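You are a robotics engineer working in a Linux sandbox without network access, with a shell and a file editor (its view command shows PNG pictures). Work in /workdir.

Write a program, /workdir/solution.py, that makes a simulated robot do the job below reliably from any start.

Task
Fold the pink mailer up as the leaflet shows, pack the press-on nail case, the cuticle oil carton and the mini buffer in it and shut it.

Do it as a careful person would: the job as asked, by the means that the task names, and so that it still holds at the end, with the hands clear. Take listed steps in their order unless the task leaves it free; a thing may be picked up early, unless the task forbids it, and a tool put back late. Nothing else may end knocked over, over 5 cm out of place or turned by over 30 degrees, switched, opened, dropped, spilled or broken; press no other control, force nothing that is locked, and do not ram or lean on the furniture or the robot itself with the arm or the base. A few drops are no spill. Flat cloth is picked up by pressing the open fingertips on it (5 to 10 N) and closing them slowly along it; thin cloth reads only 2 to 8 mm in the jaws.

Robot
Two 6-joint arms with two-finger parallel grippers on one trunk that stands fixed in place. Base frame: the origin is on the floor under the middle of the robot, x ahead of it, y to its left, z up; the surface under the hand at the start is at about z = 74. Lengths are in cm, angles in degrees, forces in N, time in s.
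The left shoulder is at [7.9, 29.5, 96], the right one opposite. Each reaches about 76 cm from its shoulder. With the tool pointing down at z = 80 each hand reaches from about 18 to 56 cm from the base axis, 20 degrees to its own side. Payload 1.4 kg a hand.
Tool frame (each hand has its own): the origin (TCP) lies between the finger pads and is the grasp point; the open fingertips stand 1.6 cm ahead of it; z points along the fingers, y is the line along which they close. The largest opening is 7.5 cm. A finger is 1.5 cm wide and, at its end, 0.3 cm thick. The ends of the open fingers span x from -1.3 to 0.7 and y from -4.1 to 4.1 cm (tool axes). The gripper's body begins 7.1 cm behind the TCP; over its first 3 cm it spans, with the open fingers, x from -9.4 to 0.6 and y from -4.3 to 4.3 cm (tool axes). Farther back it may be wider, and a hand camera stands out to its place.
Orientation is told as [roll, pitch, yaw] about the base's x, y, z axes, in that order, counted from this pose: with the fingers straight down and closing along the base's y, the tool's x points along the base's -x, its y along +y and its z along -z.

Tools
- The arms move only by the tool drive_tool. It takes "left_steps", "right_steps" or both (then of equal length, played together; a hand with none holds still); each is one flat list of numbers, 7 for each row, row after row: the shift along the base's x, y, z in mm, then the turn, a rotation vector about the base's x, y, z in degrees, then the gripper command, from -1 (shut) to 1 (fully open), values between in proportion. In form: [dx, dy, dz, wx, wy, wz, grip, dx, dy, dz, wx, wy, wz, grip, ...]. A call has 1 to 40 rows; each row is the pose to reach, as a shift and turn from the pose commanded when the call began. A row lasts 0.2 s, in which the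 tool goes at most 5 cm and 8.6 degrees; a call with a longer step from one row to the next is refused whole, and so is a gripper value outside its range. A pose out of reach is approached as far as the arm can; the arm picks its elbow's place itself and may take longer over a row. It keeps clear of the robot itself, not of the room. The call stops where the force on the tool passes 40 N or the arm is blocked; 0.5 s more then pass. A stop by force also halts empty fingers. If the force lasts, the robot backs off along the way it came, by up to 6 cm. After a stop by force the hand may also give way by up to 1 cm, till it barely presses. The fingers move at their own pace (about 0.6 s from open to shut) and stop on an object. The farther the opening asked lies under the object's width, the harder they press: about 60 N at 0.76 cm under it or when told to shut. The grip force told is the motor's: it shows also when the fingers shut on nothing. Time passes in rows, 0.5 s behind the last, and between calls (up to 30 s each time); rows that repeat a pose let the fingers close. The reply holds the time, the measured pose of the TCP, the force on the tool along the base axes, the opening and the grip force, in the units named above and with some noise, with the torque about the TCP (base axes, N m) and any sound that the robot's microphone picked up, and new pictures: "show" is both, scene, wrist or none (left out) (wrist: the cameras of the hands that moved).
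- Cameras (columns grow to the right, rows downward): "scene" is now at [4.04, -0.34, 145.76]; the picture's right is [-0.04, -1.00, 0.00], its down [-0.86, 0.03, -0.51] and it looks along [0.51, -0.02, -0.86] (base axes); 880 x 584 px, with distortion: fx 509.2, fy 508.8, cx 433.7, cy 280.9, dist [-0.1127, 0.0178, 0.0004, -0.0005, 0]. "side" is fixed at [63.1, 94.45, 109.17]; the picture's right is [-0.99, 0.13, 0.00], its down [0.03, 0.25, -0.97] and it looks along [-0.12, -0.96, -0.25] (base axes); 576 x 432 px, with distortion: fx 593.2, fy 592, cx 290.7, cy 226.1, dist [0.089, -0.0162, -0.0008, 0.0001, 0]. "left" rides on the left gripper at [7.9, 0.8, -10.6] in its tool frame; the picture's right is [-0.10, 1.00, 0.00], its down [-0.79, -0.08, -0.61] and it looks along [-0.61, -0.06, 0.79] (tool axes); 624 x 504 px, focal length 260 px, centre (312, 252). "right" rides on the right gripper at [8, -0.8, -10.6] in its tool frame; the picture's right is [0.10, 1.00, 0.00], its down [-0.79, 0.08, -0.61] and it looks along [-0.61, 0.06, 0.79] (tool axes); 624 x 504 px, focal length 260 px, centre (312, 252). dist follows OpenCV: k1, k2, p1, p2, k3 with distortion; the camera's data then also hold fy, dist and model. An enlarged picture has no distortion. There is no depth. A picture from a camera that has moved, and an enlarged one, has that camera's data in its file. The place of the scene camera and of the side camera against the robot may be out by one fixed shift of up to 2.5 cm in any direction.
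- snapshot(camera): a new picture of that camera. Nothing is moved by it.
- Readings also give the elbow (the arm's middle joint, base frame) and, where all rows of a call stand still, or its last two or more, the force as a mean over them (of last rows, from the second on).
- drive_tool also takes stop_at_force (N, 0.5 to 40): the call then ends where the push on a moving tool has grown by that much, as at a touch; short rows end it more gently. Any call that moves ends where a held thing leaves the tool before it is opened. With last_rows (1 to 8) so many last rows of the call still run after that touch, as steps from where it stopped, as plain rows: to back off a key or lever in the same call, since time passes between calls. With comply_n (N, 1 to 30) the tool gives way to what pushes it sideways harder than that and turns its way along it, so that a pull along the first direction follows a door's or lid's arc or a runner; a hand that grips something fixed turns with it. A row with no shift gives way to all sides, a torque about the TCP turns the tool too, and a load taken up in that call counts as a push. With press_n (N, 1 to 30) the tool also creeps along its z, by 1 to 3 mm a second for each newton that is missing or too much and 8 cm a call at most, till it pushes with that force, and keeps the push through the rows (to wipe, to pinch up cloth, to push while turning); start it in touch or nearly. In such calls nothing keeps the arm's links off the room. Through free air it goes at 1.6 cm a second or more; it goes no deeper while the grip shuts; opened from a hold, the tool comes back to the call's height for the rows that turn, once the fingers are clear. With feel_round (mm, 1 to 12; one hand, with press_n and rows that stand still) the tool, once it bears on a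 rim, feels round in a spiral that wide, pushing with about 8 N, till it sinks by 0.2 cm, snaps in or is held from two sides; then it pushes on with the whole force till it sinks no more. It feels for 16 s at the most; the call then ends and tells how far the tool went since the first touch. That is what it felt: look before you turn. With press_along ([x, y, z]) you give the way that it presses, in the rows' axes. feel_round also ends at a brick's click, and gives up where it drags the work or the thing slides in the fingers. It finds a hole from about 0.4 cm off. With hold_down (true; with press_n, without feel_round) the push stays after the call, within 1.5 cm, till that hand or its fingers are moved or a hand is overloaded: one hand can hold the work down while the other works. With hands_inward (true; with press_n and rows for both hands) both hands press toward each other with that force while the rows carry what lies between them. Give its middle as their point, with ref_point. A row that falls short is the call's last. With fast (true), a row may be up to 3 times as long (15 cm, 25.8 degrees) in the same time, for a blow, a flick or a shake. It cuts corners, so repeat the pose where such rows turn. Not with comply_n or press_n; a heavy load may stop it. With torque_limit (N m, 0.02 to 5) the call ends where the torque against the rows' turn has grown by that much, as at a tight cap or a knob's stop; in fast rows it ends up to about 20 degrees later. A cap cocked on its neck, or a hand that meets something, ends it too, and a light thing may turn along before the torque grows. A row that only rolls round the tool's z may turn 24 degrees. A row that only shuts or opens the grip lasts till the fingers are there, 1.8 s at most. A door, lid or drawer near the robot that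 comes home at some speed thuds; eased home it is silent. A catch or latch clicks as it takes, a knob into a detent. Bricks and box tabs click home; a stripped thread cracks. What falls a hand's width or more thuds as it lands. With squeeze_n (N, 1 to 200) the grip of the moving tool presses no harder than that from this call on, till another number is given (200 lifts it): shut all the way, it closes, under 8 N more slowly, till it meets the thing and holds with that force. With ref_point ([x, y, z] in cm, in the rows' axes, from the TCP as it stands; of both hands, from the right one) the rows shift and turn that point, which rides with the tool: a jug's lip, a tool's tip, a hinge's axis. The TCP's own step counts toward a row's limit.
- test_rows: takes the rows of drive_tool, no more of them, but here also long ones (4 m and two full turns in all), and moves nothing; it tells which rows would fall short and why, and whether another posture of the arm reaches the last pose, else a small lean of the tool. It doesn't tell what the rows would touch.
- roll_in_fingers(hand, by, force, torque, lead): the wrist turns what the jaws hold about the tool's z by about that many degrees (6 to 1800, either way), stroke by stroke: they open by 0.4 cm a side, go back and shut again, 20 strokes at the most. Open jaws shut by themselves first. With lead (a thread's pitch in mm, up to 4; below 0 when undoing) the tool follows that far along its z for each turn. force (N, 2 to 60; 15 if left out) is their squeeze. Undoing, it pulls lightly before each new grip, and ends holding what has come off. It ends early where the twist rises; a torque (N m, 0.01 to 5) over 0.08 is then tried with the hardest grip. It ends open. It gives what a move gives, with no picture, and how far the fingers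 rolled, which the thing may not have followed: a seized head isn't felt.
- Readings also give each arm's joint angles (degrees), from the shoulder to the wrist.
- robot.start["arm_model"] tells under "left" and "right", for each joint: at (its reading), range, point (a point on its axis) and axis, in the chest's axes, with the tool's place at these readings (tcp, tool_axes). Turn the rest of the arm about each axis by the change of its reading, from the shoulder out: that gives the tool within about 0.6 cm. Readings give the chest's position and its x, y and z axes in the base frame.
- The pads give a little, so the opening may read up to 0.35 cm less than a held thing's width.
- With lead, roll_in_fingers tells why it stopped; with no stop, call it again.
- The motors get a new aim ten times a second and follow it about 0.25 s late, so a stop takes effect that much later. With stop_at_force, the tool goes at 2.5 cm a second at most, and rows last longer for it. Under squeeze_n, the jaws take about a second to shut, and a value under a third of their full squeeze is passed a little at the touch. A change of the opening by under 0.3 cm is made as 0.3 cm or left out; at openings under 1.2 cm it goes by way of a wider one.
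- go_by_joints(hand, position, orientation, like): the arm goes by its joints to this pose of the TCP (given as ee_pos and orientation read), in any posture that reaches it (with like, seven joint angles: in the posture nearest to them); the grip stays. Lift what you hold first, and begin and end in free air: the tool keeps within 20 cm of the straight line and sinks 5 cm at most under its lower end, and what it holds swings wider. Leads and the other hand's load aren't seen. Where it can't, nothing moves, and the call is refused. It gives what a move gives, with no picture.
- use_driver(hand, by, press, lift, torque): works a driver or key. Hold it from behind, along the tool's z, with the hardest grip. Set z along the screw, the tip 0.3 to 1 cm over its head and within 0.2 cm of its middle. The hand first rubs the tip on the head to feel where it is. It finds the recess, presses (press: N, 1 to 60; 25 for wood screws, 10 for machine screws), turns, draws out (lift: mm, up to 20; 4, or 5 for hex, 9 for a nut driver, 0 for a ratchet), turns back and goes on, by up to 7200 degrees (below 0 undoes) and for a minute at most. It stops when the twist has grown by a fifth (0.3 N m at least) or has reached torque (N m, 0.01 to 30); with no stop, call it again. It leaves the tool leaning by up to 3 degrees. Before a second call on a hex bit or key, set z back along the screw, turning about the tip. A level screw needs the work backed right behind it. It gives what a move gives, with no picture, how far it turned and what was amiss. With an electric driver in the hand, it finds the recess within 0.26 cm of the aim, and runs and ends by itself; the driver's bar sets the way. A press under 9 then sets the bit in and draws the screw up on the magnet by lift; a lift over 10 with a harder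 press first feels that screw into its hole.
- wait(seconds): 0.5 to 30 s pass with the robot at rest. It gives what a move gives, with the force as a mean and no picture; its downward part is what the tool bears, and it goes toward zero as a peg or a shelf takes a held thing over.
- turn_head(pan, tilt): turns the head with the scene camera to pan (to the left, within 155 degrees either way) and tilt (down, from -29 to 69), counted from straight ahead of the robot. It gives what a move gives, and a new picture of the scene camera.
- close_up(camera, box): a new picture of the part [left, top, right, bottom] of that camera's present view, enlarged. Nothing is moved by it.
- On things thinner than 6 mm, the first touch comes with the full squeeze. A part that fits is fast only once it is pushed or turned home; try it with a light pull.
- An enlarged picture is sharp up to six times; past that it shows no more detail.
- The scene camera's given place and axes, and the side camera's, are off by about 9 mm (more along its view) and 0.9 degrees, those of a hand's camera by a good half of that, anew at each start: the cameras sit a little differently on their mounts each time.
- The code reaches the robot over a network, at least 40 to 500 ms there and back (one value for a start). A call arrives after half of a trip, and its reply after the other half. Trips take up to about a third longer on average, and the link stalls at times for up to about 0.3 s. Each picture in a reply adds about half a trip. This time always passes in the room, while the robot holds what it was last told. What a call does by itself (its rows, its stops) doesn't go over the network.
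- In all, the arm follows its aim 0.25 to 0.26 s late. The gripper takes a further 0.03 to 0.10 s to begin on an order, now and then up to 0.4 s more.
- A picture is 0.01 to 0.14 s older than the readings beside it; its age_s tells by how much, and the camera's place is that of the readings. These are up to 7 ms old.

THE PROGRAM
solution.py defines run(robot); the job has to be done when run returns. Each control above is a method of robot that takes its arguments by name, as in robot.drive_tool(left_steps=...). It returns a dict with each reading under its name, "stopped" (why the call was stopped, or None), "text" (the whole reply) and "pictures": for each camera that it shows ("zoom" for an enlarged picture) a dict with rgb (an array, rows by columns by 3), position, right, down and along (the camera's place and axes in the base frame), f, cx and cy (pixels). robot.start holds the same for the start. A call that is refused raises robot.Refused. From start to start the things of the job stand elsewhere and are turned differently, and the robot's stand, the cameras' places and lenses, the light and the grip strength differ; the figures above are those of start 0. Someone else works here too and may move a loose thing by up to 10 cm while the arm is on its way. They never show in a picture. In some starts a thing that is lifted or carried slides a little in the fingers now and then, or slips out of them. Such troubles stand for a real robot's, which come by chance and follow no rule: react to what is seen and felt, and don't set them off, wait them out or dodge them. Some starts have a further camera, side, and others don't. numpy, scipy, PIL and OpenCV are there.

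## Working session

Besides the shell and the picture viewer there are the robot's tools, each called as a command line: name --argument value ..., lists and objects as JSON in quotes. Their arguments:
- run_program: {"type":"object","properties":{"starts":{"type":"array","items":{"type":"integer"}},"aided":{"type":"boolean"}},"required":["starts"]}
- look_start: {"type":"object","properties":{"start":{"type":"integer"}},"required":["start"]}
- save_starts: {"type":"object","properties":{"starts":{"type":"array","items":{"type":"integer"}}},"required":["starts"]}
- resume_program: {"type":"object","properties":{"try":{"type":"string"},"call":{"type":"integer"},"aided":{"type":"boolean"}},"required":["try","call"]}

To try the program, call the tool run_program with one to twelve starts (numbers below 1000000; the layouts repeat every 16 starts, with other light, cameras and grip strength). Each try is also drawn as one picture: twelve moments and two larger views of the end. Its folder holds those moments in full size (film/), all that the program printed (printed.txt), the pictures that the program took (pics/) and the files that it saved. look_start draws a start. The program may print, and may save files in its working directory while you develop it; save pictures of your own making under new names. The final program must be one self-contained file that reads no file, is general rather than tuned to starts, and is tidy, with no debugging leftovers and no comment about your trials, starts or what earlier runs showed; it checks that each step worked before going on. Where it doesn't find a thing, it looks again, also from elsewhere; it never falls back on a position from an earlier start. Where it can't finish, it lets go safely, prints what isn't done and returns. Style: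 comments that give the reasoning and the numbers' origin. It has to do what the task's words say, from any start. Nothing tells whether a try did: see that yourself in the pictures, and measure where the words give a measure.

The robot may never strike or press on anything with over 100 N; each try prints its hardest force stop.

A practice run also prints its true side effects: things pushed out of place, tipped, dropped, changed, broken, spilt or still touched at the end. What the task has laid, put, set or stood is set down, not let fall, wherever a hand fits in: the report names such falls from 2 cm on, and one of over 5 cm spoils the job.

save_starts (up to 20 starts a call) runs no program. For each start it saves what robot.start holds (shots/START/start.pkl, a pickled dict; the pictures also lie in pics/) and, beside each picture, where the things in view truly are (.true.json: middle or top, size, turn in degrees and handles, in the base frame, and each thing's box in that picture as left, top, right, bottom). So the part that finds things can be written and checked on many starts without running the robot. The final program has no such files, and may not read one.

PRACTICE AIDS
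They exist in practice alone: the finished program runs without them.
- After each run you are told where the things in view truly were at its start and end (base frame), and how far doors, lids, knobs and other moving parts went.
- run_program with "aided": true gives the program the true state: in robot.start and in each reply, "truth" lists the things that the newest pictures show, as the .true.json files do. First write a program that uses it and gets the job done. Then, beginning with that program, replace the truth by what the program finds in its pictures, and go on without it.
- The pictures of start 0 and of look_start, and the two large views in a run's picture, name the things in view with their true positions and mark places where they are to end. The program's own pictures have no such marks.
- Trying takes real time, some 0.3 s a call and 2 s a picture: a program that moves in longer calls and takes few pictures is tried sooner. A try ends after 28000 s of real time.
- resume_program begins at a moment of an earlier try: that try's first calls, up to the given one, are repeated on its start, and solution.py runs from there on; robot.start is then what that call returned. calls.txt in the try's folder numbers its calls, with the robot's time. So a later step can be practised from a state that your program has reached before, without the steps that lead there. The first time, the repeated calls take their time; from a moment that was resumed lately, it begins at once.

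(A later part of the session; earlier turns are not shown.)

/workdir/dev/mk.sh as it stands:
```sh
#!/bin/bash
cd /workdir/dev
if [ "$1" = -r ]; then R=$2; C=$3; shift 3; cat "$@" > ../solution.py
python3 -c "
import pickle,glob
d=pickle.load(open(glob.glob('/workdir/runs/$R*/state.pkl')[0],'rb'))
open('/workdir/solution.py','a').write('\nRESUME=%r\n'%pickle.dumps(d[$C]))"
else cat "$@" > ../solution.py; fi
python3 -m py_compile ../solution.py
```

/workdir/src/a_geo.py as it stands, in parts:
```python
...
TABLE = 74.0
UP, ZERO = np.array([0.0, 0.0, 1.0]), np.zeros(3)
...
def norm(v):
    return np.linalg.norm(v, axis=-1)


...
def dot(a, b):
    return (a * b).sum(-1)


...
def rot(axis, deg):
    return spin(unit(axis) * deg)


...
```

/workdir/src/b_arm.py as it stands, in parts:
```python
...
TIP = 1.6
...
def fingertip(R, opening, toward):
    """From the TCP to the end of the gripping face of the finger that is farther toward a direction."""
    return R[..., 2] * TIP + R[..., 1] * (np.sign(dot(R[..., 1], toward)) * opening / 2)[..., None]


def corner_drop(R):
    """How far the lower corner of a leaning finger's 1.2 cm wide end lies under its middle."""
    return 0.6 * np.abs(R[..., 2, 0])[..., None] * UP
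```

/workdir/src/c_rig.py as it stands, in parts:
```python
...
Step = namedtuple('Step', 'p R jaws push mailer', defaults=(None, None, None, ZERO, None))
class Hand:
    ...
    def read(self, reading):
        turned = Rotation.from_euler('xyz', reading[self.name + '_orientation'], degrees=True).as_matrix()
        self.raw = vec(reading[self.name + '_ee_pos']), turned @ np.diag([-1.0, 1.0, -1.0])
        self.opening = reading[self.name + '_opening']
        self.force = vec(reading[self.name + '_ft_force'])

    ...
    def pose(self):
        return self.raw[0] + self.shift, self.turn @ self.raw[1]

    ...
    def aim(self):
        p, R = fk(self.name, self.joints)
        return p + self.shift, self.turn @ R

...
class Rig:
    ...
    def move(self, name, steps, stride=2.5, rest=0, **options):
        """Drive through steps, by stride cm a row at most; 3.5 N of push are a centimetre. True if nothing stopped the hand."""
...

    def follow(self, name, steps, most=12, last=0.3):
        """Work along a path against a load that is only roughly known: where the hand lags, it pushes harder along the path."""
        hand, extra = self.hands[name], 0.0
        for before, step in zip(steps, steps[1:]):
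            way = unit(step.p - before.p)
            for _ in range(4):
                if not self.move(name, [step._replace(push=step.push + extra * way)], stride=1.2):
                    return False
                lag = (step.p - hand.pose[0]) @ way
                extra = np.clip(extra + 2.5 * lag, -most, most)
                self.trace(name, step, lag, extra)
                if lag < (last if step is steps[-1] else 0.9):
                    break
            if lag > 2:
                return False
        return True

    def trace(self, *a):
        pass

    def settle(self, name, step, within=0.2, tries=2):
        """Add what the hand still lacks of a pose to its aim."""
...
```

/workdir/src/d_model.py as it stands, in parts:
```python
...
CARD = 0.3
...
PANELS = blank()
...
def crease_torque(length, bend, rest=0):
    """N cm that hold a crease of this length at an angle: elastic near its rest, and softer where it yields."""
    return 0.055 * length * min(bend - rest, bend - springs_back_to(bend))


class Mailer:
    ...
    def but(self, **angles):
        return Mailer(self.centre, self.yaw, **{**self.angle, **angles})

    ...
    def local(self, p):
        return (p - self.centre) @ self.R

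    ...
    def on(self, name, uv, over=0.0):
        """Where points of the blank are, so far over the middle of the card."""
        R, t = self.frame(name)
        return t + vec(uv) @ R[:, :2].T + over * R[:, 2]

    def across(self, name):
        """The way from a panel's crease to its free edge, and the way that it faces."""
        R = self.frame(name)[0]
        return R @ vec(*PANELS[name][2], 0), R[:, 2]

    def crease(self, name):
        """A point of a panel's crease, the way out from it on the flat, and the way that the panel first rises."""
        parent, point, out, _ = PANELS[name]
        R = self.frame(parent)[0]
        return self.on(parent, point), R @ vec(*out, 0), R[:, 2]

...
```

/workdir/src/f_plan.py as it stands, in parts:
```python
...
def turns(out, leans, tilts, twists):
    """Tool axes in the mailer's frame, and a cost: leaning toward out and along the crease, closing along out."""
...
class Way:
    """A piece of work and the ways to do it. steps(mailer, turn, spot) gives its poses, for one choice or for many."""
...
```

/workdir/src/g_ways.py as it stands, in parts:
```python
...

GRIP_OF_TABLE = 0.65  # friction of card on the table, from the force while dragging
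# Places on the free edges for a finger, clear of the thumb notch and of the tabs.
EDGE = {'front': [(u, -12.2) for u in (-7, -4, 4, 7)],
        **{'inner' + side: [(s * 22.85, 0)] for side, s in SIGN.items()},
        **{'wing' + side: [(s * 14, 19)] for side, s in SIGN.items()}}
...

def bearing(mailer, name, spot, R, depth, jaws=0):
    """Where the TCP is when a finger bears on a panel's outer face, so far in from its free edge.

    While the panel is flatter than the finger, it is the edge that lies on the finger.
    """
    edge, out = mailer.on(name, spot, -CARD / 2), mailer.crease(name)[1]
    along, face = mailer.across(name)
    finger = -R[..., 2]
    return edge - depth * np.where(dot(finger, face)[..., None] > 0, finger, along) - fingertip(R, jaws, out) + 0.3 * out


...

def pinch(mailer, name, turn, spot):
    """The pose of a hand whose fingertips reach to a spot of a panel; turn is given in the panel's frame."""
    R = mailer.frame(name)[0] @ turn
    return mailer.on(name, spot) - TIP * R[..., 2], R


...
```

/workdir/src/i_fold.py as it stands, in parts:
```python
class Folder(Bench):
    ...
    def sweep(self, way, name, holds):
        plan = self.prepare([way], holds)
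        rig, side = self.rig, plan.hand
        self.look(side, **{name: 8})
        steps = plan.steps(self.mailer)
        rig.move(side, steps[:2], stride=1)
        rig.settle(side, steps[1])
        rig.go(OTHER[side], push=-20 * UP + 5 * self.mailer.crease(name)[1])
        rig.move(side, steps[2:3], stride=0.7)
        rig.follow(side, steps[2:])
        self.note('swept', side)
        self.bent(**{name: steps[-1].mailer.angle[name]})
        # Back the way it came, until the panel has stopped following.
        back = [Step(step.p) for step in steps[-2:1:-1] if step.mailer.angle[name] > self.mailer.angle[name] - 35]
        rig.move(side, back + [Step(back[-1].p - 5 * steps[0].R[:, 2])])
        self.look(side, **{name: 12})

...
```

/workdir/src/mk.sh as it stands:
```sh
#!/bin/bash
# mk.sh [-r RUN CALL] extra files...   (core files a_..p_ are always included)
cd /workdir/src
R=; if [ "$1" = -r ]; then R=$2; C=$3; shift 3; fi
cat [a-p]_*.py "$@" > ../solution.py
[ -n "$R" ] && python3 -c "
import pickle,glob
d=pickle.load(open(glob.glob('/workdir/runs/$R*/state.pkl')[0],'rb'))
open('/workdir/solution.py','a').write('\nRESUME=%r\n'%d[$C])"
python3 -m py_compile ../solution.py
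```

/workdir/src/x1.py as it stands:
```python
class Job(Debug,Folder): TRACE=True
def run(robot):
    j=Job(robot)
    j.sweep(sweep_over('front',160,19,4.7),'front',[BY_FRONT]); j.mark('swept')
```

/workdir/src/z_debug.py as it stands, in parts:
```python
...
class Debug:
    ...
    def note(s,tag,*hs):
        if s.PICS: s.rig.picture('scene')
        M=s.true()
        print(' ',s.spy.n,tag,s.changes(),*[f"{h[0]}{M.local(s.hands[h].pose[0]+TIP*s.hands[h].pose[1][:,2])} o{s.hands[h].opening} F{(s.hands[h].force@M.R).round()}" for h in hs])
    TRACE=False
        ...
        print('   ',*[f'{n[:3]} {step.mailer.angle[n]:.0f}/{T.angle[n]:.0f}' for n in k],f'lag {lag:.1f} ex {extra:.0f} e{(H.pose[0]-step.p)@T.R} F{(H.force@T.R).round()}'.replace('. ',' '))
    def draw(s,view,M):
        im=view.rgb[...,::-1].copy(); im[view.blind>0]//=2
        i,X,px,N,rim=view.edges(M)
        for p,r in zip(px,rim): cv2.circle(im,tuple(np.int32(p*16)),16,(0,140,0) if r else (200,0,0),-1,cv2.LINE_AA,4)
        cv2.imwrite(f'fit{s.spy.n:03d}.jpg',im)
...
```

resume_program --try "056_start3" --call 42 --aided true

```text
start 3: the program ran to its end; ended at 124 s after 30 calls; force stops 0; side effects: nail mailer is still touched; picture: runs/059_start3/film.png
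truly, at the start (base frame, cm): pink mailer middle [39.0, -27.4, 74.1], turned -127.0 degrees; press-on nail case middle [49.9, 13.0, 75.2], turned -179.0 degrees; pink mailer inside top [39.3, -27.7, 74.3], turned -127.0 degrees; cuticle oil carton middle [49.8, 20.2, 75.2], turned -179.0 degrees; mini buffer middle [49.7, 25.8, 75.2], turned -179.0 degrees; pink mailer left front ear middle [39.2, -12.4, 74.1], turned to -0.0 degrees (shut 90.0, open 0.0); pink mailer front wall middle [31.8, -21.9, 74.1], turned to 0.0 degrees (shut 90.0, open 0.0); pink mailer left outer wall middle [46.8, -17.1, 74.1], turned to -0.0 degrees (shut 90.0, open 0.0); pink mailer left wall top middle [49.0, -14.3, 74.1], turned to 0.0 degrees (shut 90.0, open 0.0); pink mailer right front ear middle [24.5, -31.6, 74.1], turned to -0.0 degrees (shut 90.0, open 0.0); pink mailer left inner wall middle [51.0, -11.6, 74.1], turned to 0.0 degrees (shut 90.0, open 0.0); pink mailer right outer wall middle [31.1, -37.8, 74.1], turned to -0.0 degrees (shut 90.0, open 0.0); pink mailer left back ear middle [53.4, -23.2, 74.1], turned to 0.0 degrees (shut 90.0, open 0.0); pink mailer back wall middle [46.2, -32.9, 74.1], turned to -0.0 degrees (shut 90.0, open 0.0); pink mailer right wall top middle [29.0, -40.5, 74.1], turned to 0.0 degrees (shut 90.0, open 0.0); pink mailer right inner wall middle [26.9, -43.3, 74.1], turned to 0.0 degrees (shut 90.0, open 0.0)
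truly, at the end (base frame, cm): pink mailer middle [38.2, -15.3, 74.1], turned -128.0 degrees; press-on nail case middle [49.9, 13.0, 75.2], turned -179.0 degrees; pink mailer inside top [38.5, -15.5, 74.3], turned -128.0 degrees; cuticle oil carton middle [49.8, 20.2, 75.2], turned -179.0 degrees; mini buffer middle [49.7, 25.8, 75.2], turned -179.0 degrees; pink mailer back wall middle [45.4, -20.8, 74.2], turned to 0.0 degrees (shut 90.0, open 0.0); pink mailer right outer wall middle [30.2, -25.5, 74.2], turned to 0.1 degrees (shut 90.0, open 0.0); pink mailer right back ear middle [37.8, -30.3, 74.2], turned to 0.0 degrees (shut 90.0, open 0.0); pink mailer left front ear middle [38.7, -0.3, 74.8], turned to 0.0 degrees (shut 90.0, open 0.0); pink mailer front wall middle [31.2, -9.8, 74.8], turned to 12.9 degrees (shut 90.0, open 0.0); pink mailer right wall top middle [28.1, -28.3, 74.2], turned to 0.0 degrees (shut 90.0, open 0.0); pink mailer right front ear middle [23.8, -19.4, 74.8], turned to 0.0 degrees (shut 90.0, open 0.0); pink mailer lid middle [52.4, -26.3, 74.2], turned to -0.0 degrees (shut 90.0, open 0.0); pink mailer left outer wall middle [46.2, -5.0, 74.2], turned to 0.0 degrees (shut 90.0, open 0.0); pink mailer left back ear middle [52.7, -11.2, 74.2], turned to 0.0 degrees (shut 90.0, open 0.0); pink mailer right inner wall middle [25.9, -31.0, 74.2], turned to 0.0 degrees (shut 90.0, open 0.0)
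truly, parts that move: pink mailer left front ear turns from 90 (shut) to 0 (open) degrees: -0 at the start, -0 to -0 on the way, 0 at the end; pink mailer front wall turns from 90 (shut) to 0 (open) degrees: 0 at the start, 0 to 34.2 on the way, 12.9 at the end; pink mailer left outer wall turns from 90 (shut) to 0 (open) degrees: -0 at the start, -0 to -0 on the way, 0 at the end; pink mailer left wall top turns from 90 (shut) to 0 (open) degrees: 0 at the start, 0 to 0 on the way, -0 at the end; pink mailer right front ear turns from 90 (shut) to 0 (open) degrees: -0 at the start, -0 to -0 on the way, 0 at the end; pink mailer left inner wall turns from 90 (shut) to 0 (open) degrees: 0 at the start, 0 to 0 on the way, -0 at the end; pink mailer right outer wall turns from 90 (shut) to 0 (open) degrees: -0 at the start, -0 to 0.1 on the way, 0.1 at the end; pink mailer left back ear turns from 90 (shut) to 0 (open) degrees: 0 at the start, 0 to 0 on the way, 0 at the end
  43 PLAN room 2.5 left spot[ -7.  -12.2] z[-0.   0.7 -0.7] x[-0.9 -0.4 -0.3] | hold right spot[3.  2.5] z[-0.1 -0.1 -1. ] x[ 0.5 -0.9  0. ]
  44 look l q0.30 fix[ 0.  -0.7  0.4][ 0. -2. -2.] front~11 [ 38.1 -15.3]-127 
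    fro 28/16 lag -0.0 ex -0 e[ 0.3  0.3 -0.1] F[  1 -12  -3.]
    fro 47/25 lag 0.9 ex 2 e[ 0.3 -0.5 -0.8] F[  0 -11  -4.]
    fro 47/34 lag 0.1 ex 3 e[ 0.2 -0  -0.1] F[ -1 -13  -3.]
    fro 66/13 lag -6.9 ex -12 e[1.2 5.3 4.7] F[ 1 -3 -0.]
    fro 85/13 lag 1.5 ex -8 e[-0.1 -1.4 -1.1] F[-1 -6  2.]
    fro 85/13 lag 0.8 ex -6 e[-0  -0.8 -0.7] F[-1 -5  2.]
    fro 104/13 lag -0.8 ex -8 e[0.2 1.1 0.9] F[-2 -6  3.]
    fro 122/13 lag -0.1 ex -8 e[ 0.1 -0.2 -0.8] F[-1 -7  1.]
    fro 141/13 lag -0.3 ex -9 e[ 0.1 -1.1 -1.9] F[-2 -6  2.]
    fro 160/13 lag -0.2 ex -10 e[ 0.1 -1.8 -1.4] F[ -1 -12  11.]
  70 swept [ 38.2 -15.3]-128 front=13 l[-6.8 -3.9  0.5] o0.0 F[ -1. -12.  11.]
  72 look l q0.30 fix[-0.3 -0.6  0.6][ 0. -2. -2.] front~13 [ 38.2 -15.3]-128 
== MARK 72 swept (56s)
```

```bash
cd /workdir; ls runs/059_start3/pics/*left.png | tail -12 | tr '\n' ' '; python3 - <<'E'
import glob,cv2,numpy as np
f=sorted(glob.glob('/workdir/runs/059_start3/pics/*left.png'))[-12:-8]
g=sorted(glob.glob('/workdir/runs/059_start3/film/*.png'))
ims=[cv2.resize(cv2.imread(x)[130:400,130:490],(600,450)) for x in f]
cv2.imwrite('/workdir/v/m.png',np.vstack([np.hstack(ims[:2]),np.hstack(ims[2:])]))
E
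```

```text
runs/059_start3/pics/060_left.png runs/059_start3/pics/068_left.png runs/059_start3/pics/070_left.png runs/059_start3/pics/072_left.png runs/059_start3/pics/074_left.png runs/059_start3/pics/077_left.png runs/059_start3/pics/079_left.png runs/059_start3/pics/081_left.png runs/059_start3/pics/084_left.png runs/059_start3/pics/086_left.png runs/059_start3/pics/088_left.png runs/059_start3/pics/091_left.png 
```

View /workdir/v/m.png

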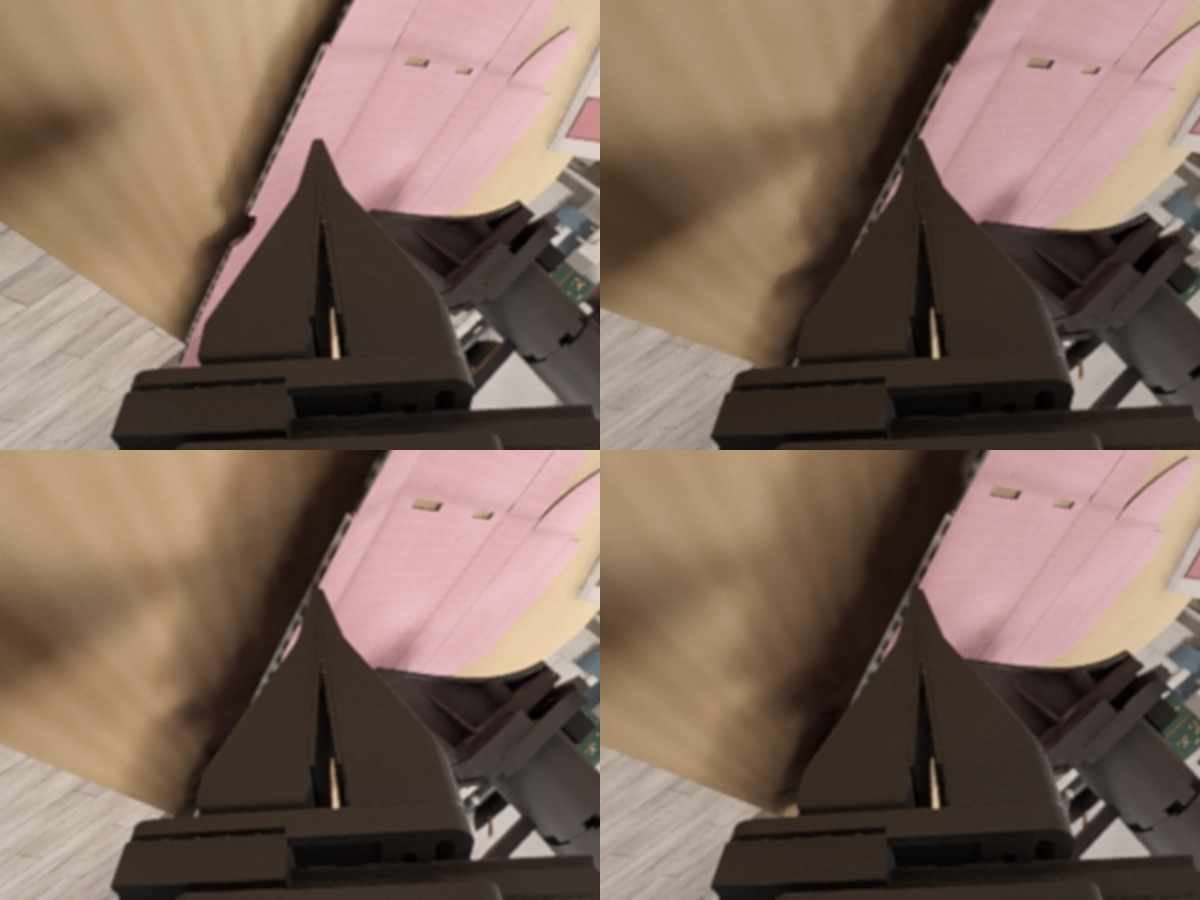

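```bash
cd /workdir/src; python3 - <<'E'
s=open('g_ways.py').read()
a=s.index('def bearing'); b=s.index('def pinch')
s=s[:a]+'''def bearing(mailer, name, spot, R, depth, jaws):
    """Where the TCP is when the outer finger bears on a panel's outer face, so far in from its free edge.

    While the panel is flatter than the finger, it is the edge that lies on the finger.
    """
    edge, out = mailer.on(name, spot, -CARD / 2), mailer.crease(name)[1]
    along, face = mailer.across(name)
    finger = -R[..., 2]
    return edge - depth * np.where(dot(finger, face)[..., None] > 0, finger, along) - fingertip(R, jaws, out)


def sweep_over(name, bend, length, lever, rest):
    """The outer finger goes under a raised panel and pushes it round its level crease."""
    def steps(mailer, turn, spot):
        R, out, rest = mailer.R @ turn, mailer.crease(name)[1], mailer.angle[name]
        bite = np.clip((mailer.on(name, spot)[..., 2:] - TABLE - 0.3 - corner_drop(R)[..., 2:]) / -R[..., 2:, 2], 0, 1.6)
        p, down = bearing(mailer, name, spot, R, bite, SWEEP_JAWS), -4 * UP * (bite < 1.6)
        yield Step(p + 1.5 * out + 4 * UP, R, SWEEP_JAWS, ZERO, mailer)
        yield Step(p + 1.5 * out, R, SWEEP_JAWS, down, mailer)
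        for angle in np.linspace(rest, bend, 2 + int((bend - rest) / 20)):
            state = mailer.but(**{name: angle})
            along, face = state.across(name)
            # A flat edge stays on the finger by friction, which takes a push toward the crease; a steep one lets it slide deeper.
            push = face * crease_torque(length, angle, rest) / lever - along * np.interp(angle, (35, 80), (7, 0)) + down * (angle == rest)
            depth = bite + (1.6 - bite) * np.interp(angle, (50, 90), (0, 1))
            yield Step(bearing(state, name, spot, R, depth, SWEEP_JAWS), R, SWEEP_JAWS, push, state)
    # Under a low edge there is no room for a slanting fingertip.
    tilts, twists = ((0, -15, 15), (0, 180)) if rest < 20 else ((0, -18, 18, -36, 36), (0, 180, 20, -20, 160, 200))
    return Way(steps, turns(PANELS[name][2], (35, 25, 45), tilts, twists), EDGE[name], ('table', name))


'''+s[b:]
s=s.replace("GRIP_OF_TABLE =","SWEEP_JAWS = 2.8\nGRIP_OF_TABLE =")
open('g_ways.py','w').write(s)
s=open('i_fold.py').read()
s=s.replace('''        rig.move(side, steps[:2], stride=1)
        rig.settle(side, steps[1])
''','''        rig.move(side, steps[:2], stride=0.5)
''')
open('i_fold.py','w').write(s)
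E
sed -i 's/19,4.7)/19,4.7,10)/' x1.py; ./mk.sh -r 056 42 z_debug.py x1.py
```

```text
(no output)
```

resume_program --try "056_start3" --call 42 --aided true

```text
start 3: the program ran to its end; ended at 122 s after 28 calls; force stops 0; side effects: nail mailer is still touched; picture: runs/060_start3/film.png
truly, at the start (base frame, cm): pink mailer middle [39.0, -27.4, 74.1], turned -127.0 degrees; press-on nail case middle [49.9, 13.0, 75.2], turned -179.0 degrees; pink mailer inside top [39.3, -27.7, 74.3], turned -127.0 degrees; cuticle oil carton middle [49.8, 20.2, 75.2], turned -179.0 degrees; mini buffer middle [49.7, 25.8, 75.2], turned -179.0 degrees; pink mailer left front ear middle [39.2, -12.4, 74.1], turned to -0.0 degrees (shut 90.0, open 0.0); pink mailer front wall middle [31.8, -21.9, 74.1], turned to 0.0 degrees (shut 90.0, open 0.0); pink mailer left outer wall middle [46.8, -17.1, 74.1], turned to -0.0 degrees (shut 90.0, open 0.0); pink mailer left wall top middle [49.0, -14.3, 74.1], turned to 0.0 degrees (shut 90.0, open 0.0); pink mailer right front ear middle [24.5, -31.6, 74.1], turned to -0.0 degrees (shut 90.0, open 0.0); pink mailer left inner wall middle [51.0, -11.6, 74.1], turned to 0.0 degrees (shut 90.0, open 0.0); pink mailer right outer wall middle [31.1, -37.8, 74.1], turned to -0.0 degrees (shut 90.0, open 0.0); pink mailer left back ear middle [53.4, -23.2, 74.1], turned to 0.0 degrees (shut 90.0, open 0.0); pink mailer back wall middle [46.2, -32.9, 74.1], turned to -0.0 degrees (shut 90.0, open 0.0); pink mailer right wall top middle [29.0, -40.5, 74.1], turned to 0.0 degrees (shut 90.0, open 0.0); pink mailer right inner wall middle [26.9, -43.3, 74.1], turned to 0.0 degrees (shut 90.0, open 0.0)
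truly, at the end (base frame, cm): pink mailer middle [38.2, -15.3, 74.1], turned -128.0 degrees; press-on nail case middle [49.9, 13.0, 75.2], turned -179.0 degrees; pink mailer inside top [38.5, -15.5, 74.3], turned -128.0 degrees; cuticle oil carton middle [49.8, 20.2, 75.2], turned -179.0 degrees; mini buffer middle [49.7, 25.8, 75.2], turned -179.0 degrees; pink mailer back wall middle [45.3, -20.8, 74.2], turned to 0.0 degrees (shut 90.0, open 0.0); pink mailer right outer wall middle [30.2, -25.6, 74.2], turned to 0.0 degrees (shut 90.0, open 0.0); pink mailer left front ear middle [39.1, -0.7, 76.1], turned to 0.0 degrees (shut 90.0, open 0.0); pink mailer right back ear middle [37.8, -30.3, 74.2], turned to 0.0 degrees (shut 90.0, open 0.0); pink mailer front wall middle [31.6, -10.2, 76.2], turned to 40.4 degrees (shut 90.0, open 0.0); pink mailer right wall top middle [28.1, -28.3, 74.2], turned to 0.0 degrees (shut 90.0, open 0.0); pink mailer right front ear middle [24.3, -19.8, 76.1], turned to 0.0 degrees (shut 90.0, open 0.0); pink mailer lid middle [52.4, -26.2, 74.2], turned to -0.0 degrees (shut 90.0, open 0.0); pink mailer left outer wall middle [46.1, -5.0, 74.2], turned to 0.0 degrees (shut 90.0, open 0.0); pink mailer left back ear middle [52.6, -11.1, 74.2], turned to 0.1 degrees (shut 90.0, open 0.0); pink mailer right inner wall middle [26.0, -31.0, 74.2], turned to 0.0 degrees (shut 90.0, open 0.0)
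truly, parts that move: pink mailer left front ear turns from 90 (shut) to 0 (open) degrees: -0 at the start, -0 to -0 on the way, 0 at the end; pink mailer front wall turns from 90 (shut) to 0 (open) degrees: 0 at the start, 0 to 87.7 on the way, 40.4 at the end; pink mailer left outer wall turns from 90 (shut) to 0 (open) degrees: -0 at the start, -0 to 0.1 on the way, 0 at the end; pink mailer left wall top turns from 90 (shut) to 0 (open) degrees: 0 at the start, 0 to 0 on the way, -0 at the end; pink mailer right front ear turns from 90 (shut) to 0 (open) degrees: -0 at the start, -0 to -0 on the way, 0 at the end; pink mailer left inner wall turns from 90 (shut) to 0 (open) degrees: 0 at the start, 0 to 0 on the way, -0 at the end; pink mailer right outer wall turns from 90 (shut) to 0 (open) degrees: -0 at the start, -0 to -0 on the way, 0 at the end; pink mailer left back ear turns from 90 (shut) to 0 (open) degrees: 0 at the start, 0 to 0.1 on the way, 0.1 at the end
  43 PLAN room 2.5 left spot[ -7.  -12.2] z[ 0.   0.6 -0.8] x[-1.  0.  0.] | hold right spot[3.  2.5] z[-0.1 -0.1 -1. ] x[ 0.5 -0.9  0. ]
  44 look l q0.84 fix[-0.3 -0.7  0.3][ 0. -3. -2.] front~10 [ 38.1 -15.3]-127 
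    fro 28/28 lag -0.3 ex -1 e[0.1 0.4 0.2] F[ 0 -7 -6.]
    fro 47/34 lag 1.0 ex 2 e[ 0.1 -0.4 -0.9] F[ 1 -8 -7.]
    fro 47/57 lag -0.7 ex 0 e[0.2 0.7 0.4] F[ 0 -6 -4.]
    fro 66/88 lag -2.4 ex -6 e[0.3 1.9 1.5] F[ -1 -11   1.]
    fro 85/40 lag -2.6 ex -12 e[0.8 2.3 2 ] F[-2 -6  1.]
    fro 104/40 lag 1.1 ex -9 e[ 0.1 -1.2 -1.3] F[-1 -6  1.]
    fro 104/40 lag 0.9 ex -7 e[ 0.1 -1  -1.1] F[-0 -6  1.]
    fro 122/40 lag 0.2 ex -7 e[-0.1 -0.6 -1 ] F[-1 -7  2.]
    fro 141/40 lag -0.4 ex -8 e[-0.2 -1.5 -2.4] F[-1 -7  2.]
    fro 160/40 lag -0.4 ex -9 e[-0  -2  -1.7] F[ -2 -12  12.]
  68 swept [ 38.2 -15.3]-128 front=40 l[-7.  -2.7  0.9] o2.81 F[ -2. -12.  12.]
  70 look l q0.29 fix[-0.2 -0.6  0.4][ 0. -2. -3.] front~40 [ 38.2 -15.3]-128 
== MARK 70 swept (59s)
```

```bash
cd /workdir/src
sed -i 's/return 0.055 \* length/return 0.028 * length/' d_model.py
python3 - <<'E'
s=open('c_rig.py').read()
a=s.index('    def follow'); b=s.index('    def trace')
s=s[:a]+'''    def follow(self, name, steps, within=0.3, most=6):
        """Work along a path against a load that is only roughly known: what the hand lacks at a step is added to its aim."""
        hand, lead = self.hands[name], np.zeros(3)
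        for step in steps:
            for _ in range(4):
                if not self.move(name, [step._replace(p=step.p + lead)], stride=1.2):
                    return False
                error = step.p - hand.pose[0]
                lead += 0.7 * error
                self.trace(name, step, norm(error), norm(lead))
                if norm(lead) > most:
                    return False
                if norm(error) < (within if step is steps[-1] else 1.0):
                    break
        return True

'''+s[b:]
open('c_rig.py','w').write(s)
s=open('g_ways.py').read()
s=s.replace("depth = bite + (1.6 - bite) * np.interp(angle, (50, 90), (0, 1))","depth = bite + (2.0 - bite) * np.interp(angle, (45, 85), (0, 1))")
s=s.replace("int((bend - rest) / 20)","int((bend - rest) / 17)")
open('g_ways.py','w').write(s)
s=open('i_fold.py').read()
s=s.replace("rig.follow(side, steps[2:])\n        self.note('swept'","rig.follow(side, steps[3:])\n        self.note('swept'")
open('i_fold.py','w').write(s)
E
./mk.sh -r 056 42 z_debug.py x1.py
```

```text
(no output)
```

resume_program --try "056_start3" --call 42 --aided true

```text
start 3: the program ran to its end; ended at 131 s after 40 calls; force stops 0; side effects: nail mailer is still touched; nail mailer front is still touched; picture: runs/061_start3/film.png
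truly, at the start (base frame, cm): pink mailer middle [39.0, -27.4, 74.1], turned -127.0 degrees; press-on nail case middle [49.9, 13.0, 75.2], turned -179.0 degrees; pink mailer inside top [39.3, -27.7, 74.3], turned -127.0 degrees; cuticle oil carton middle [49.8, 20.2, 75.2], turned -179.0 degrees; mini buffer middle [49.7, 25.8, 75.2], turned -179.0 degrees; pink mailer left front ear middle [39.2, -12.4, 74.1], turned to -0.0 degrees (shut 90.0, open 0.0); pink mailer front wall middle [31.8, -21.9, 74.1], turned to 0.0 degrees (shut 90.0, open 0.0); pink mailer left outer wall middle [46.8, -17.1, 74.1], turned to -0.0 degrees (shut 90.0, open 0.0); pink mailer left wall top middle [49.0, -14.3, 74.1], turned to 0.0 degrees (shut 90.0, open 0.0); pink mailer right front ear middle [24.5, -31.6, 74.1], turned to -0.0 degrees (shut 90.0, open 0.0); pink mailer left inner wall middle [51.0, -11.6, 74.1], turned to 0.0 degrees (shut 90.0, open 0.0); pink mailer right outer wall middle [31.1, -37.8, 74.1], turned to -0.0 degrees (shut 90.0, open 0.0); pink mailer left back ear middle [53.4, -23.2, 74.1], turned to 0.0 degrees (shut 90.0, open 0.0); pink mailer back wall middle [46.2, -32.9, 74.1], turned to -0.0 degrees (shut 90.0, open 0.0); pink mailer right wall top middle [29.0, -40.5, 74.1], turned to 0.0 degrees (shut 90.0, open 0.0); pink mailer right inner wall middle [26.9, -43.3, 74.1], turned to 0.0 degrees (shut 90.0, open 0.0)
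truly, at the end (base frame, cm): pink mailer middle [38.2, -15.3, 74.1], turned -128.0 degrees; press-on nail case middle [49.9, 13.0, 75.2], turned -179.0 degrees; pink mailer inside top [38.5, -15.5, 74.3], turned -128.0 degrees; cuticle oil carton middle [49.8, 20.2, 75.2], turned -179.0 degrees; mini buffer middle [49.7, 25.8, 75.2], turned -179.0 degrees; pink mailer left front ear middle [40.2, -1.5, 77.0], turned to 0.0 degrees (shut 90.0, open 0.0); pink mailer back wall middle [45.3, -20.8, 74.2], turned to 0.0 degrees (shut 90.0, open 0.0); pink mailer front wall middle [32.7, -11.0, 77.1], turned to 70.1 degrees (shut 90.0, open 0.0); pink mailer right outer wall middle [30.2, -25.5, 74.2], turned to 0.0 degrees (shut 90.0, open 0.0); pink mailer left outer wall middle [46.2, -5.0, 74.2], turned to 0.0 degrees (shut 90.0, open 0.0); pink mailer right back ear middle [37.8, -30.3, 74.2], turned to 0.0 degrees (shut 90.0, open 0.0); pink mailer left wall top middle [48.3, -2.3, 74.2], turned to -0.0 degrees (shut 90.0, open 0.0); pink mailer right front ear middle [25.3, -20.6, 77.0], turned to 0.0 degrees (shut 90.0, open 0.0); pink mailer right wall top middle [28.1, -28.3, 74.2], turned to 0.0 degrees (shut 90.0, open 0.0); pink mailer left inner wall middle [50.4, 0.4, 74.2], turned to -0.0 degrees (shut 90.0, open 0.0); pink mailer lid middle [52.4, -26.3, 74.2], turned to -0.0 degrees (shut 90.0, open 0.0)
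truly, parts that move: pink mailer left front ear turns from 90 (shut) to 0 (open) degrees: -0 at the start, -0 to -0 on the way, 0 at the end; pink mailer front wall turns from 90 (shut) to 0 (open) degrees: 0 at the start, 0 to 115.6 on the way, 70.1 at the end; pink mailer left outer wall turns from 90 (shut) to 0 (open) degrees: -0 at the start, -0 to -0 on the way, 0 at the end; pink mailer left wall top turns from 90 (shut) to 0 (open) degrees: 0 at the start, 0 to 0 on the way, -0 at the end; pink mailer right front ear turns from 90 (shut) to 0 (open) degrees: -0 at the start, -0 to -0 on the way, 0 at the end; pink mailer left inner wall turns from 90 (shut) to 0 (open) degrees: 0 at the start, 0 to 0 on the way, -0 at the end; pink mailer right outer wall turns from 90 (shut) to 0 (open) degrees: -0 at the start, -0 to -0 on the way, 0 at the end; pink mailer left back ear turns from 90 (shut) to 0 (open) degrees: 0 at the start, 0 to 0 on the way, 0 at the end
  43 PLAN room 2.5 left spot[ -7.  -12.2] z[ 0.   0.6 -0.8] x[-1.  0.  0.] | hold right spot[3.  2.5] z[-0.1 -0.1 -1. ] x[ 0.5 -0.9  0. ]
  44 look l q0.82 fix[-0.2 -0.7  0.3][ 0. -3. -2.] front~10 [ 38.1 -15.3]-127 
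    fro 26/16 lag 0.6 ex 0 e[ 0.1 -0.2 -0.6] F[ 2 -5 -5.]
    fro 43/25 lag 1.4 ex 1 e[ 0.1 -0.8 -1.1] F[ 0 -5 -6.]
    fro 43/29 lag 0.9 ex 2 e[ 0.1 -0.6 -0.7] F[ 1 -6 -5.]
    fro 60/49 lag 0.9 ex 3 e[ 0.1 -0.8 -0.2] F[ -1 -12   1.]
    fro 77/84 lag 1.6 ex 1 e[0  1.1 1.2] F[ -1 -11  -0.]
    fro 77/90 lag 1.9 ex 0 e[0.1 1.4 1.2] F[1 1 2.]
    fro 77/90 lag 1.9 ex 1 e[0.1 1.4 1.2] F[ 2  4 -1.]
    fro 77/78 lag 0.6 ex 2 e[-0.2  0.4  0.4] F[ 2  5 -2.]
    fro 93/87 lag 0.3 ex 2 e[-0.2 -0.1  0.2] F[ -2 -10   4.]
    fro 110/98 lag 0.9 ex 1 e[-0  -0.6 -0.6] F[ -1 -10   5.]
    fro 127/101 lag 2.1 ex 0 e[ 0  -1.6 -1.3] F[ -0 -13   5.]
    fro 127/103 lag 1.9 ex 2 e[-0  -1.4 -1.2] F[ -1 -14   4.]
    fro 127/106 lag 1.7 ex 3 e[-0  -1.2 -1.2] F[ -2 -15   3.]
    fro 127/107 lag 1.6 ex 4 e[-0.1 -1.1 -1.2] F[ -1 -15   2.]
    fro 143/113 lag 1.7 ex 5 e[-0  -1.6 -0.5] F[ -2 -18   7.]
    fro 143/116 lag 1.5 ex 6 e[-0  -1.4 -0.5] F[ -0 -20   9.]
  80 swept [ 38.2 -15.3]-128 front=116 l[-6.9 -3.3  3. ] o2.93 F[ -0. -20.   9.]
   >> 81 stopped in row 7 (left hand): the held thing left the tool; the commanded pose is now the measured one
  82 look l q0.85 fix[-0.1 -0.3  0.4][-0. -2. -3.] front~66 [ 38.2 -15.3]-128 front=70
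== MARK 82 swept (88s)
```

```bash
cd /workdir/src; sed -i 's/SWEEP_JAWS = 2.8/SWEEP_JAWS = 4.5/' g_ways.py
python3 - <<'E'
s=open('i_fold.py').read()
s=s.replace("rig.follow(side, steps[3:])\n        self.note('swept'","rig.move(side, steps[3:-1], stride=0.7)\n        rig.follow(side, steps[-1:])\n        self.note('swept'")
open('i_fold.py','w').write(s)
E
./mk.sh -r 056 42 z_debug.py x1.py
```

```text
(no output)
```

resume_program --try "056_start3" --call 42 --aided true

```text
start 3: the program ran to its end; ended at 119 s after 17 calls; force stops 0; side effects: nail mailer is still touched; picture: runs/062_start3/film.png
truly, at the start (base frame, cm): pink mailer middle [39.0, -27.4, 74.1], turned -127.0 degrees; press-on nail case middle [49.9, 13.0, 75.2], turned -179.0 degrees; pink mailer inside top [39.3, -27.7, 74.3], turned -127.0 degrees; cuticle oil carton middle [49.8, 20.2, 75.2], turned -179.0 degrees; mini buffer middle [49.7, 25.8, 75.2], turned -179.0 degrees; pink mailer left front ear middle [39.2, -12.4, 74.1], turned to -0.0 degrees (shut 90.0, open 0.0); pink mailer front wall middle [31.8, -21.9, 74.1], turned to 0.0 degrees (shut 90.0, open 0.0); pink mailer left outer wall middle [46.8, -17.1, 74.1], turned to -0.0 degrees (shut 90.0, open 0.0); pink mailer left wall top middle [49.0, -14.3, 74.1], turned to 0.0 degrees (shut 90.0, open 0.0); pink mailer right front ear middle [24.5, -31.6, 74.1], turned to -0.0 degrees (shut 90.0, open 0.0); pink mailer left inner wall middle [51.0, -11.6, 74.1], turned to 0.0 degrees (shut 90.0, open 0.0); pink mailer right outer wall middle [31.1, -37.8, 74.1], turned to -0.0 degrees (shut 90.0, open 0.0); pink mailer left back ear middle [53.4, -23.2, 74.1], turned to 0.0 degrees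 (shut 90.0, open 0.0); pink mailer back wall middle [46.2, -32.9, 74.1], turned to -0.0 degrees (shut 90.0, open 0.0); pink mailer right wall top middle [29.0, -40.5, 74.1], turned to 0.0 degrees (shut 90.0, open 0.0); pink mailer right inner wall middle [26.9, -43.3, 74.1], turned to 0.0 degrees (shut 90.0, open 0.0)
truly, at the end (base frame, cm): pink mailer middle [38.2, -15.3, 74.1], turned -128.0 degrees; press-on nail case middle [49.9, 13.0, 75.2], turned -179.0 degrees; pink mailer inside top [38.5, -15.5, 74.3], turned -128.0 degrees; cuticle oil carton middle [49.8, 20.2, 75.2], turned -179.0 degrees; mini buffer middle [49.7, 25.8, 75.2], turned -179.0 degrees; pink mailer back wall middle [45.4, -20.9, 74.2], turned to 0.0 degrees (shut 90.0, open 0.0); pink mailer right outer wall middle [30.2, -25.5, 74.2], turned to 0.0 degrees (shut 90.0, open 0.0); pink mailer right back ear middle [37.8, -30.3, 74.2], turned to 0.0 degrees (shut 90.0, open 0.0); pink mailer left front ear middle [38.7, -0.3, 74.7], turned to 0.0 degrees (shut 90.0, open 0.0); pink mailer front wall middle [31.2, -9.8, 74.8], turned to 11.2 degrees (shut 90.0, open 0.0); pink mailer right wall top middle [28.1, -28.3, 74.2], turned to 0.0 degrees (shut 90.0, open 0.0); pink mailer right front ear middle [23.8, -19.4, 74.7], turned to 0.0 degrees (shut 90.0, open 0.0); pink mailer lid middle [52.4, -26.4, 74.2], turned to -0.0 degrees (shut 90.0, open 0.0); pink mailer left outer wall middle [46.2, -5.1, 74.2], turned to 0.0 degrees (shut 90.0, open 0.0); pink mailer left back ear middle [52.7, -11.3, 74.2], turned to 0.0 degrees (shut 90.0, open 0.0); pink mailer right inner wall middle [25.9, -31.0, 74.2], turned to 0.0 degrees (shut 90.0, open 0.0)
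truly, parts that move: pink mailer left front ear turns from 90 (shut) to 0 (open) degrees: -0 at the start, -0 to -0 on the way, 0 at the end; pink mailer front wall turns from 90 (shut) to 0 (open) degrees: 0 at the start, 0 to 11.2 on the way, 11.2 at the end; pink mailer left outer wall turns from 90 (shut) to 0 (open) degrees: -0 at the start, -0 to -0 on the way, 0 at the end; pink mailer left wall top turns from 90 (shut) to 0 (open) degrees: 0 at the start, 0 to 0 on the way, -0 at the end; pink mailer right front ear turns from 90 (shut) to 0 (open) degrees: -0 at the start, -0 to -0 on the way, 0 at the end; pink mailer left inner wall turns from 90 (shut) to 0 (open) degrees: 0 at the start, 0 to 0 on the way, -0 at the end; pink mailer right outer wall turns from 90 (shut) to 0 (open) degrees: -0 at the start, -0 to -0 on the way, 0 at the end; pink mailer left back ear turns from 90 (shut) to 0 (open) degrees: 0 at the start, 0 to 0 on the way, 0 at the end
  43 PLAN room 2.5 left spot[ -7.  -12.2] z[ 0.   0.6 -0.8] x[-1.  0.  0.] | hold right spot[3.  2.5] z[-0.1 -0.1 -1. ] x[ 0.5 -0.9  0. ]
  44 look l q0.81 fix[-0.3 -0.6  0.3][ 0. -2. -2.] front~10 [ 38.1 -15.3]-127 
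    fro 160/11 lag 1.7 ex 1 e[ 0.3 -0.7 -1.5] F[ -1 -11   7.]
    fro 160/11 lag 1.3 ex 2 e[ 0.1 -0.7 -1.1] F[-1 -5 -0.]
    fro 160/11 lag 0.9 ex 3 e[-0.1 -0.5 -0.8] F[-0 -5 -1.]
    fro 160/11 lag 0.4 ex 3 e[ 0  -0.2 -0.3] F[-1 -5  0.]
  57 swept [ 38.2 -15.3]-128  l[-6.9 -0.6  2.7] o4.48 F[-1. -5.  0.]
  59 look l q0.34 fix[-0.3 -0.6  0.4][ 0. -2. -2.] front~12 [ 38.2 -15.3]-128 
== MARK 59 swept (47s)
```

```bash
cd /workdir/src; python3 - <<'E'
s=open('g_ways.py').read()
s=s.replace("+ down * (angle == rest)","+ (down + 1.3 * down[..., 2:] * out) * (angle == rest)")
open('g_ways.py','w').write(s)
s=open('i_fold.py').read()
s=s.replace("rig.move(side, steps[2:3], stride=0.7)\n","rig.move(side, steps[2:3], stride=0.7, rest=2)\n        self.note('under', side)\n")
open('i_fold.py','w').write(s)
s=open('z_debug.py').read()
s=s.replace("M.local(s.hands[h].pose[0]+TIP*s.hands[h].pose[1][:,2])","M.local(s.tip(h))")
s=s.replace("    def draw(","""    def tip(s,h):
        p,R=s.hands[h].pose; return p+fingertip(R,s.hands[h].opening,-UP)
    def draw(""")
open('z_debug.py','w').write(s)
E
./mk.sh -r 056 42 z_debug.py x1.py
```

```text
(no output)
```

resume_program --try "056_start3" --call 42 --aided true

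```text
start 3: the program ran to its end; ended at 120 s after 16 calls; force stops 0; side effects: nail mailer is still touched; picture: runs/063_start3/film.png
truly, at the start (base frame, cm): pink mailer middle [39.0, -27.4, 74.1], turned -127.0 degrees; press-on nail case middle [49.9, 13.0, 75.2], turned -179.0 degrees; pink mailer inside top [39.3, -27.7, 74.3], turned -127.0 degrees; cuticle oil carton middle [49.8, 20.2, 75.2], turned -179.0 degrees; mini buffer middle [49.7, 25.8, 75.2], turned -179.0 degrees; pink mailer left front ear middle [39.2, -12.4, 74.1], turned to -0.0 degrees (shut 90.0, open 0.0); pink mailer front wall middle [31.8, -21.9, 74.1], turned to 0.0 degrees (shut 90.0, open 0.0); pink mailer left outer wall middle [46.8, -17.1, 74.1], turned to -0.0 degrees (shut 90.0, open 0.0); pink mailer left wall top middle [49.0, -14.3, 74.1], turned to 0.0 degrees (shut 90.0, open 0.0); pink mailer right front ear middle [24.5, -31.6, 74.1], turned to -0.0 degrees (shut 90.0, open 0.0); pink mailer left inner wall middle [51.0, -11.6, 74.1], turned to 0.0 degrees (shut 90.0, open 0.0); pink mailer right outer wall middle [31.1, -37.8, 74.1], turned to -0.0 degrees (shut 90.0, open 0.0); pink mailer left back ear middle [53.4, -23.2, 74.1], turned to 0.0 degrees (shut 90.0, open 0.0); pink mailer back wall middle [46.2, -32.9, 74.1], turned to -0.0 degrees (shut 90.0, open 0.0); pink mailer right wall top middle [29.0, -40.5, 74.1], turned to 0.0 degrees (shut 90.0, open 0.0); pink mailer right inner wall middle [26.9, -43.3, 74.1], turned to 0.0 degrees (shut 90.0, open 0.0)
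truly, at the end (base frame, cm): pink mailer middle [38.1, -15.3, 74.1], turned -128.0 degrees; press-on nail case middle [49.9, 13.0, 75.2], turned -179.0 degrees; pink mailer inside top [38.5, -15.5, 74.3], turned -128.0 degrees; cuticle oil carton middle [49.8, 20.2, 75.2], turned -179.0 degrees; mini buffer middle [49.7, 25.8, 75.2], turned -179.0 degrees; pink mailer back wall middle [45.3, -20.8, 74.2], turned to 0.0 degrees (shut 90.0, open 0.0); pink mailer right outer wall middle [30.2, -25.6, 74.2], turned to 0.0 degrees (shut 90.0, open 0.0); pink mailer left front ear middle [39.0, -0.6, 76.0], turned to 0.0 degrees (shut 90.0, open 0.0); pink mailer right back ear middle [37.8, -30.3, 74.2], turned to 0.0 degrees (shut 90.0, open 0.0); pink mailer front wall middle [31.5, -10.1, 76.0], turned to 36.7 degrees (shut 90.0, open 0.0); pink mailer right wall top middle [28.1, -28.3, 74.2], turned to 0.0 degrees (shut 90.0, open 0.0); pink mailer right front ear middle [24.2, -19.8, 76.0], turned to 0.0 degrees (shut 90.0, open 0.0); pink mailer lid middle [52.4, -26.2, 74.2], turned to -0.0 degrees (shut 90.0, open 0.0); pink mailer left outer wall middle [46.1, -5.0, 74.2], turned to 0.0 degrees (shut 90.0, open 0.0); pink mailer left back ear middle [52.6, -11.1, 74.2], turned to 0.0 degrees (shut 90.0, open 0.0); pink mailer right inner wall middle [26.0, -31.0, 74.2], turned to 0.0 degrees (shut 90.0, open 0.0)
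truly, parts that move: pink mailer left front ear turns from 90 (shut) to 0 (open) degrees: -0 at the start, -0 to -0 on the way, 0 at the end; pink mailer front wall turns from 90 (shut) to 0 (open) degrees: 0 at the start, 0 to 70.5 on the way, 36.7 at the end; pink mailer left outer wall turns from 90 (shut) to 0 (open) degrees: -0 at the start, -0 to -0 on the way, 0 at the end; pink mailer left wall top turns from 90 (shut) to 0 (open) degrees: 0 at the start, 0 to 0 on the way, -0 at the end; pink mailer right front ear turns from 90 (shut) to 0 (open) degrees: -0 at the start, -0 to -0 on the way, 0 at the end; pink mailer left inner wall turns from 90 (shut) to 0 (open) degrees: 0 at the start, 0 to 0 on the way, -0 at the end; pink mailer right outer wall turns from 90 (shut) to 0 (open) degrees: -0 at the start, -0 to -0 on the way, 0 at the end; pink mailer left back ear turns from 90 (shut) to 0 (open) degrees: 0 at the start, 0 to 0 on the way, 0 at the end
  43 PLAN room 2.5 left spot[ -7.  -12.2] z[ 0.   0.6 -0.8] x[-1.  0.  0.] | hold right spot[3.  2.5] z[-0.1 -0.1 -1. ] x[ 0.5 -0.9  0. ]
  44 look l q0.82 fix[-0.3 -0.6  0.3][ 0. -2. -2.] front~10 [ 38.1 -15.3]-127 
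  48 under [ 38.1 -15.3]-128 front=19 l[ -6.4 -10.5   0.5] o4.52 F[ -0. -10.   3.]
    fro 160/60 lag 4.0 ex 3 e[ 0  -3.6 -1.9] F[ -1 -20  16.]
    fro 160/65 lag 3.8 ex 6 e[ 0  -3.3 -1.9] F[  1 -21  15.]
    fro 160/70 lag 3.6 ex 8 e[-0  -3  -1.9] F[  0 -22  13.]
  56 swept [ 38.1 -15.3]-128 front=70 l[-7.1 -5.9  0.3] o4.6 F[  0. -22.  13.]
  58 look l q0.37 fix[-0.3 -0.7  0.3][ 0. -3. -3.] front~37 [ 38.1 -15.3]-128 front=37
== MARK 58 swept (51s)
```

```bash
cd /workdir/src
python3 - <<'E'
s=open('g_ways.py').read()
a=s.index('def sweep_over'); b=s.index('def pinch')
s=s[:a]+'''def sweep_over(name, bend, length, rest):
    """The outer finger goes under a raised panel, leaning, and comes upright as it pushes the panel round its level crease.

    Upright, it keeps its height however the load makes the soft wrist lag.
    """
    def steps(mailer, turn, spot):
        rest, (crease, out, up) = mailer.angle[name], mailer.crease(name)
        width = dot(mailer.on(name, spot) - crease, mailer.across(name)[0])[..., None]

        def turned(angle):
            return rot(np.cross(up, out), np.interp(angle, (35, 80), (27, 0))) @ mailer.R @ turn
        R = turned(rest)
        bite = np.clip((mailer.on(name, spot)[..., 2:] - TABLE - 0.3 - corner_drop(R)[..., 2:]) / -R[..., 2:, 2], 0, 1.8)
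        p, down = bearing(mailer, name, spot, R, bite, SWEEP_JAWS), 4 * (bite < 1.8)
        yield Step(p + 1.5 * out + 4 * UP, R, SWEEP_JAWS, ZERO, mailer)
        yield Step(p + 1.5 * out, R, SWEEP_JAWS, -down * UP, mailer)
        yield Step(p, R, SWEEP_JAWS, -down * (UP + 2.5 * out), mailer)
        for angle in [a for a in (25, 45, 65, 85, 110, 132) if rest + 8 < a < bend - 10] + [bend]:
            state, depth = mailer.but(**{name: angle}), np.interp(angle, (110, 132), (2, 1.4))
            along, face = state.across(name)
            # A flat edge stays on the finger by friction, which takes a push toward the crease.
            push = face * crease_torque(length, angle, rest) / (width - depth * (angle > 80)) - along * np.interp(angle, (35, 80), (6, 0))
            yield Step(bearing(state, name, spot, turned(angle), depth, SWEEP_JAWS), turned(angle), SWEEP_JAWS, push, state)
    # Under a low edge there is no room for a slanting fingertip.
    tilts, twists = ((0, -15, 15), (0, 180)) if rest < 20 else ((0, -18, 18, -32, 32), (0, 180, 20, -20, 160, 200))
    return Way(steps, turns(PANELS[name][2], (6, 15, -3), tilts, twists), EDGE[name], ('table', name))


'''+s[b:]
s=s.replace('SWEEP_JAWS = 4.5','SWEEP_JAWS = 3.5')
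open('g_ways.py','w').write(s)
s=open('i_fold.py').read()
a=s.index("        rig.move(side, steps[3:-1], stride=0.7)"); b=s.index("        self.note('swept'")
s=s[:a]+"""        rig.move(side, [step for step in steps[3:] if step.mailer.angle[name] < 80], stride=0.7)
        rig.follow(side, [step for step in steps[3:] if step.mailer.angle[name] >= 80])
"""+s[b:]
s=s.replace("back = [Step(step.p) for","back = [Step(step.p, step.R) for")
open('i_fold.py','w').write(s)
E
sed -i 's/19,4.7,10)/19,10)/' x1.py;./mk.sh -r 056 42 z_debug.py x1.py
```

```text
(no output)
```

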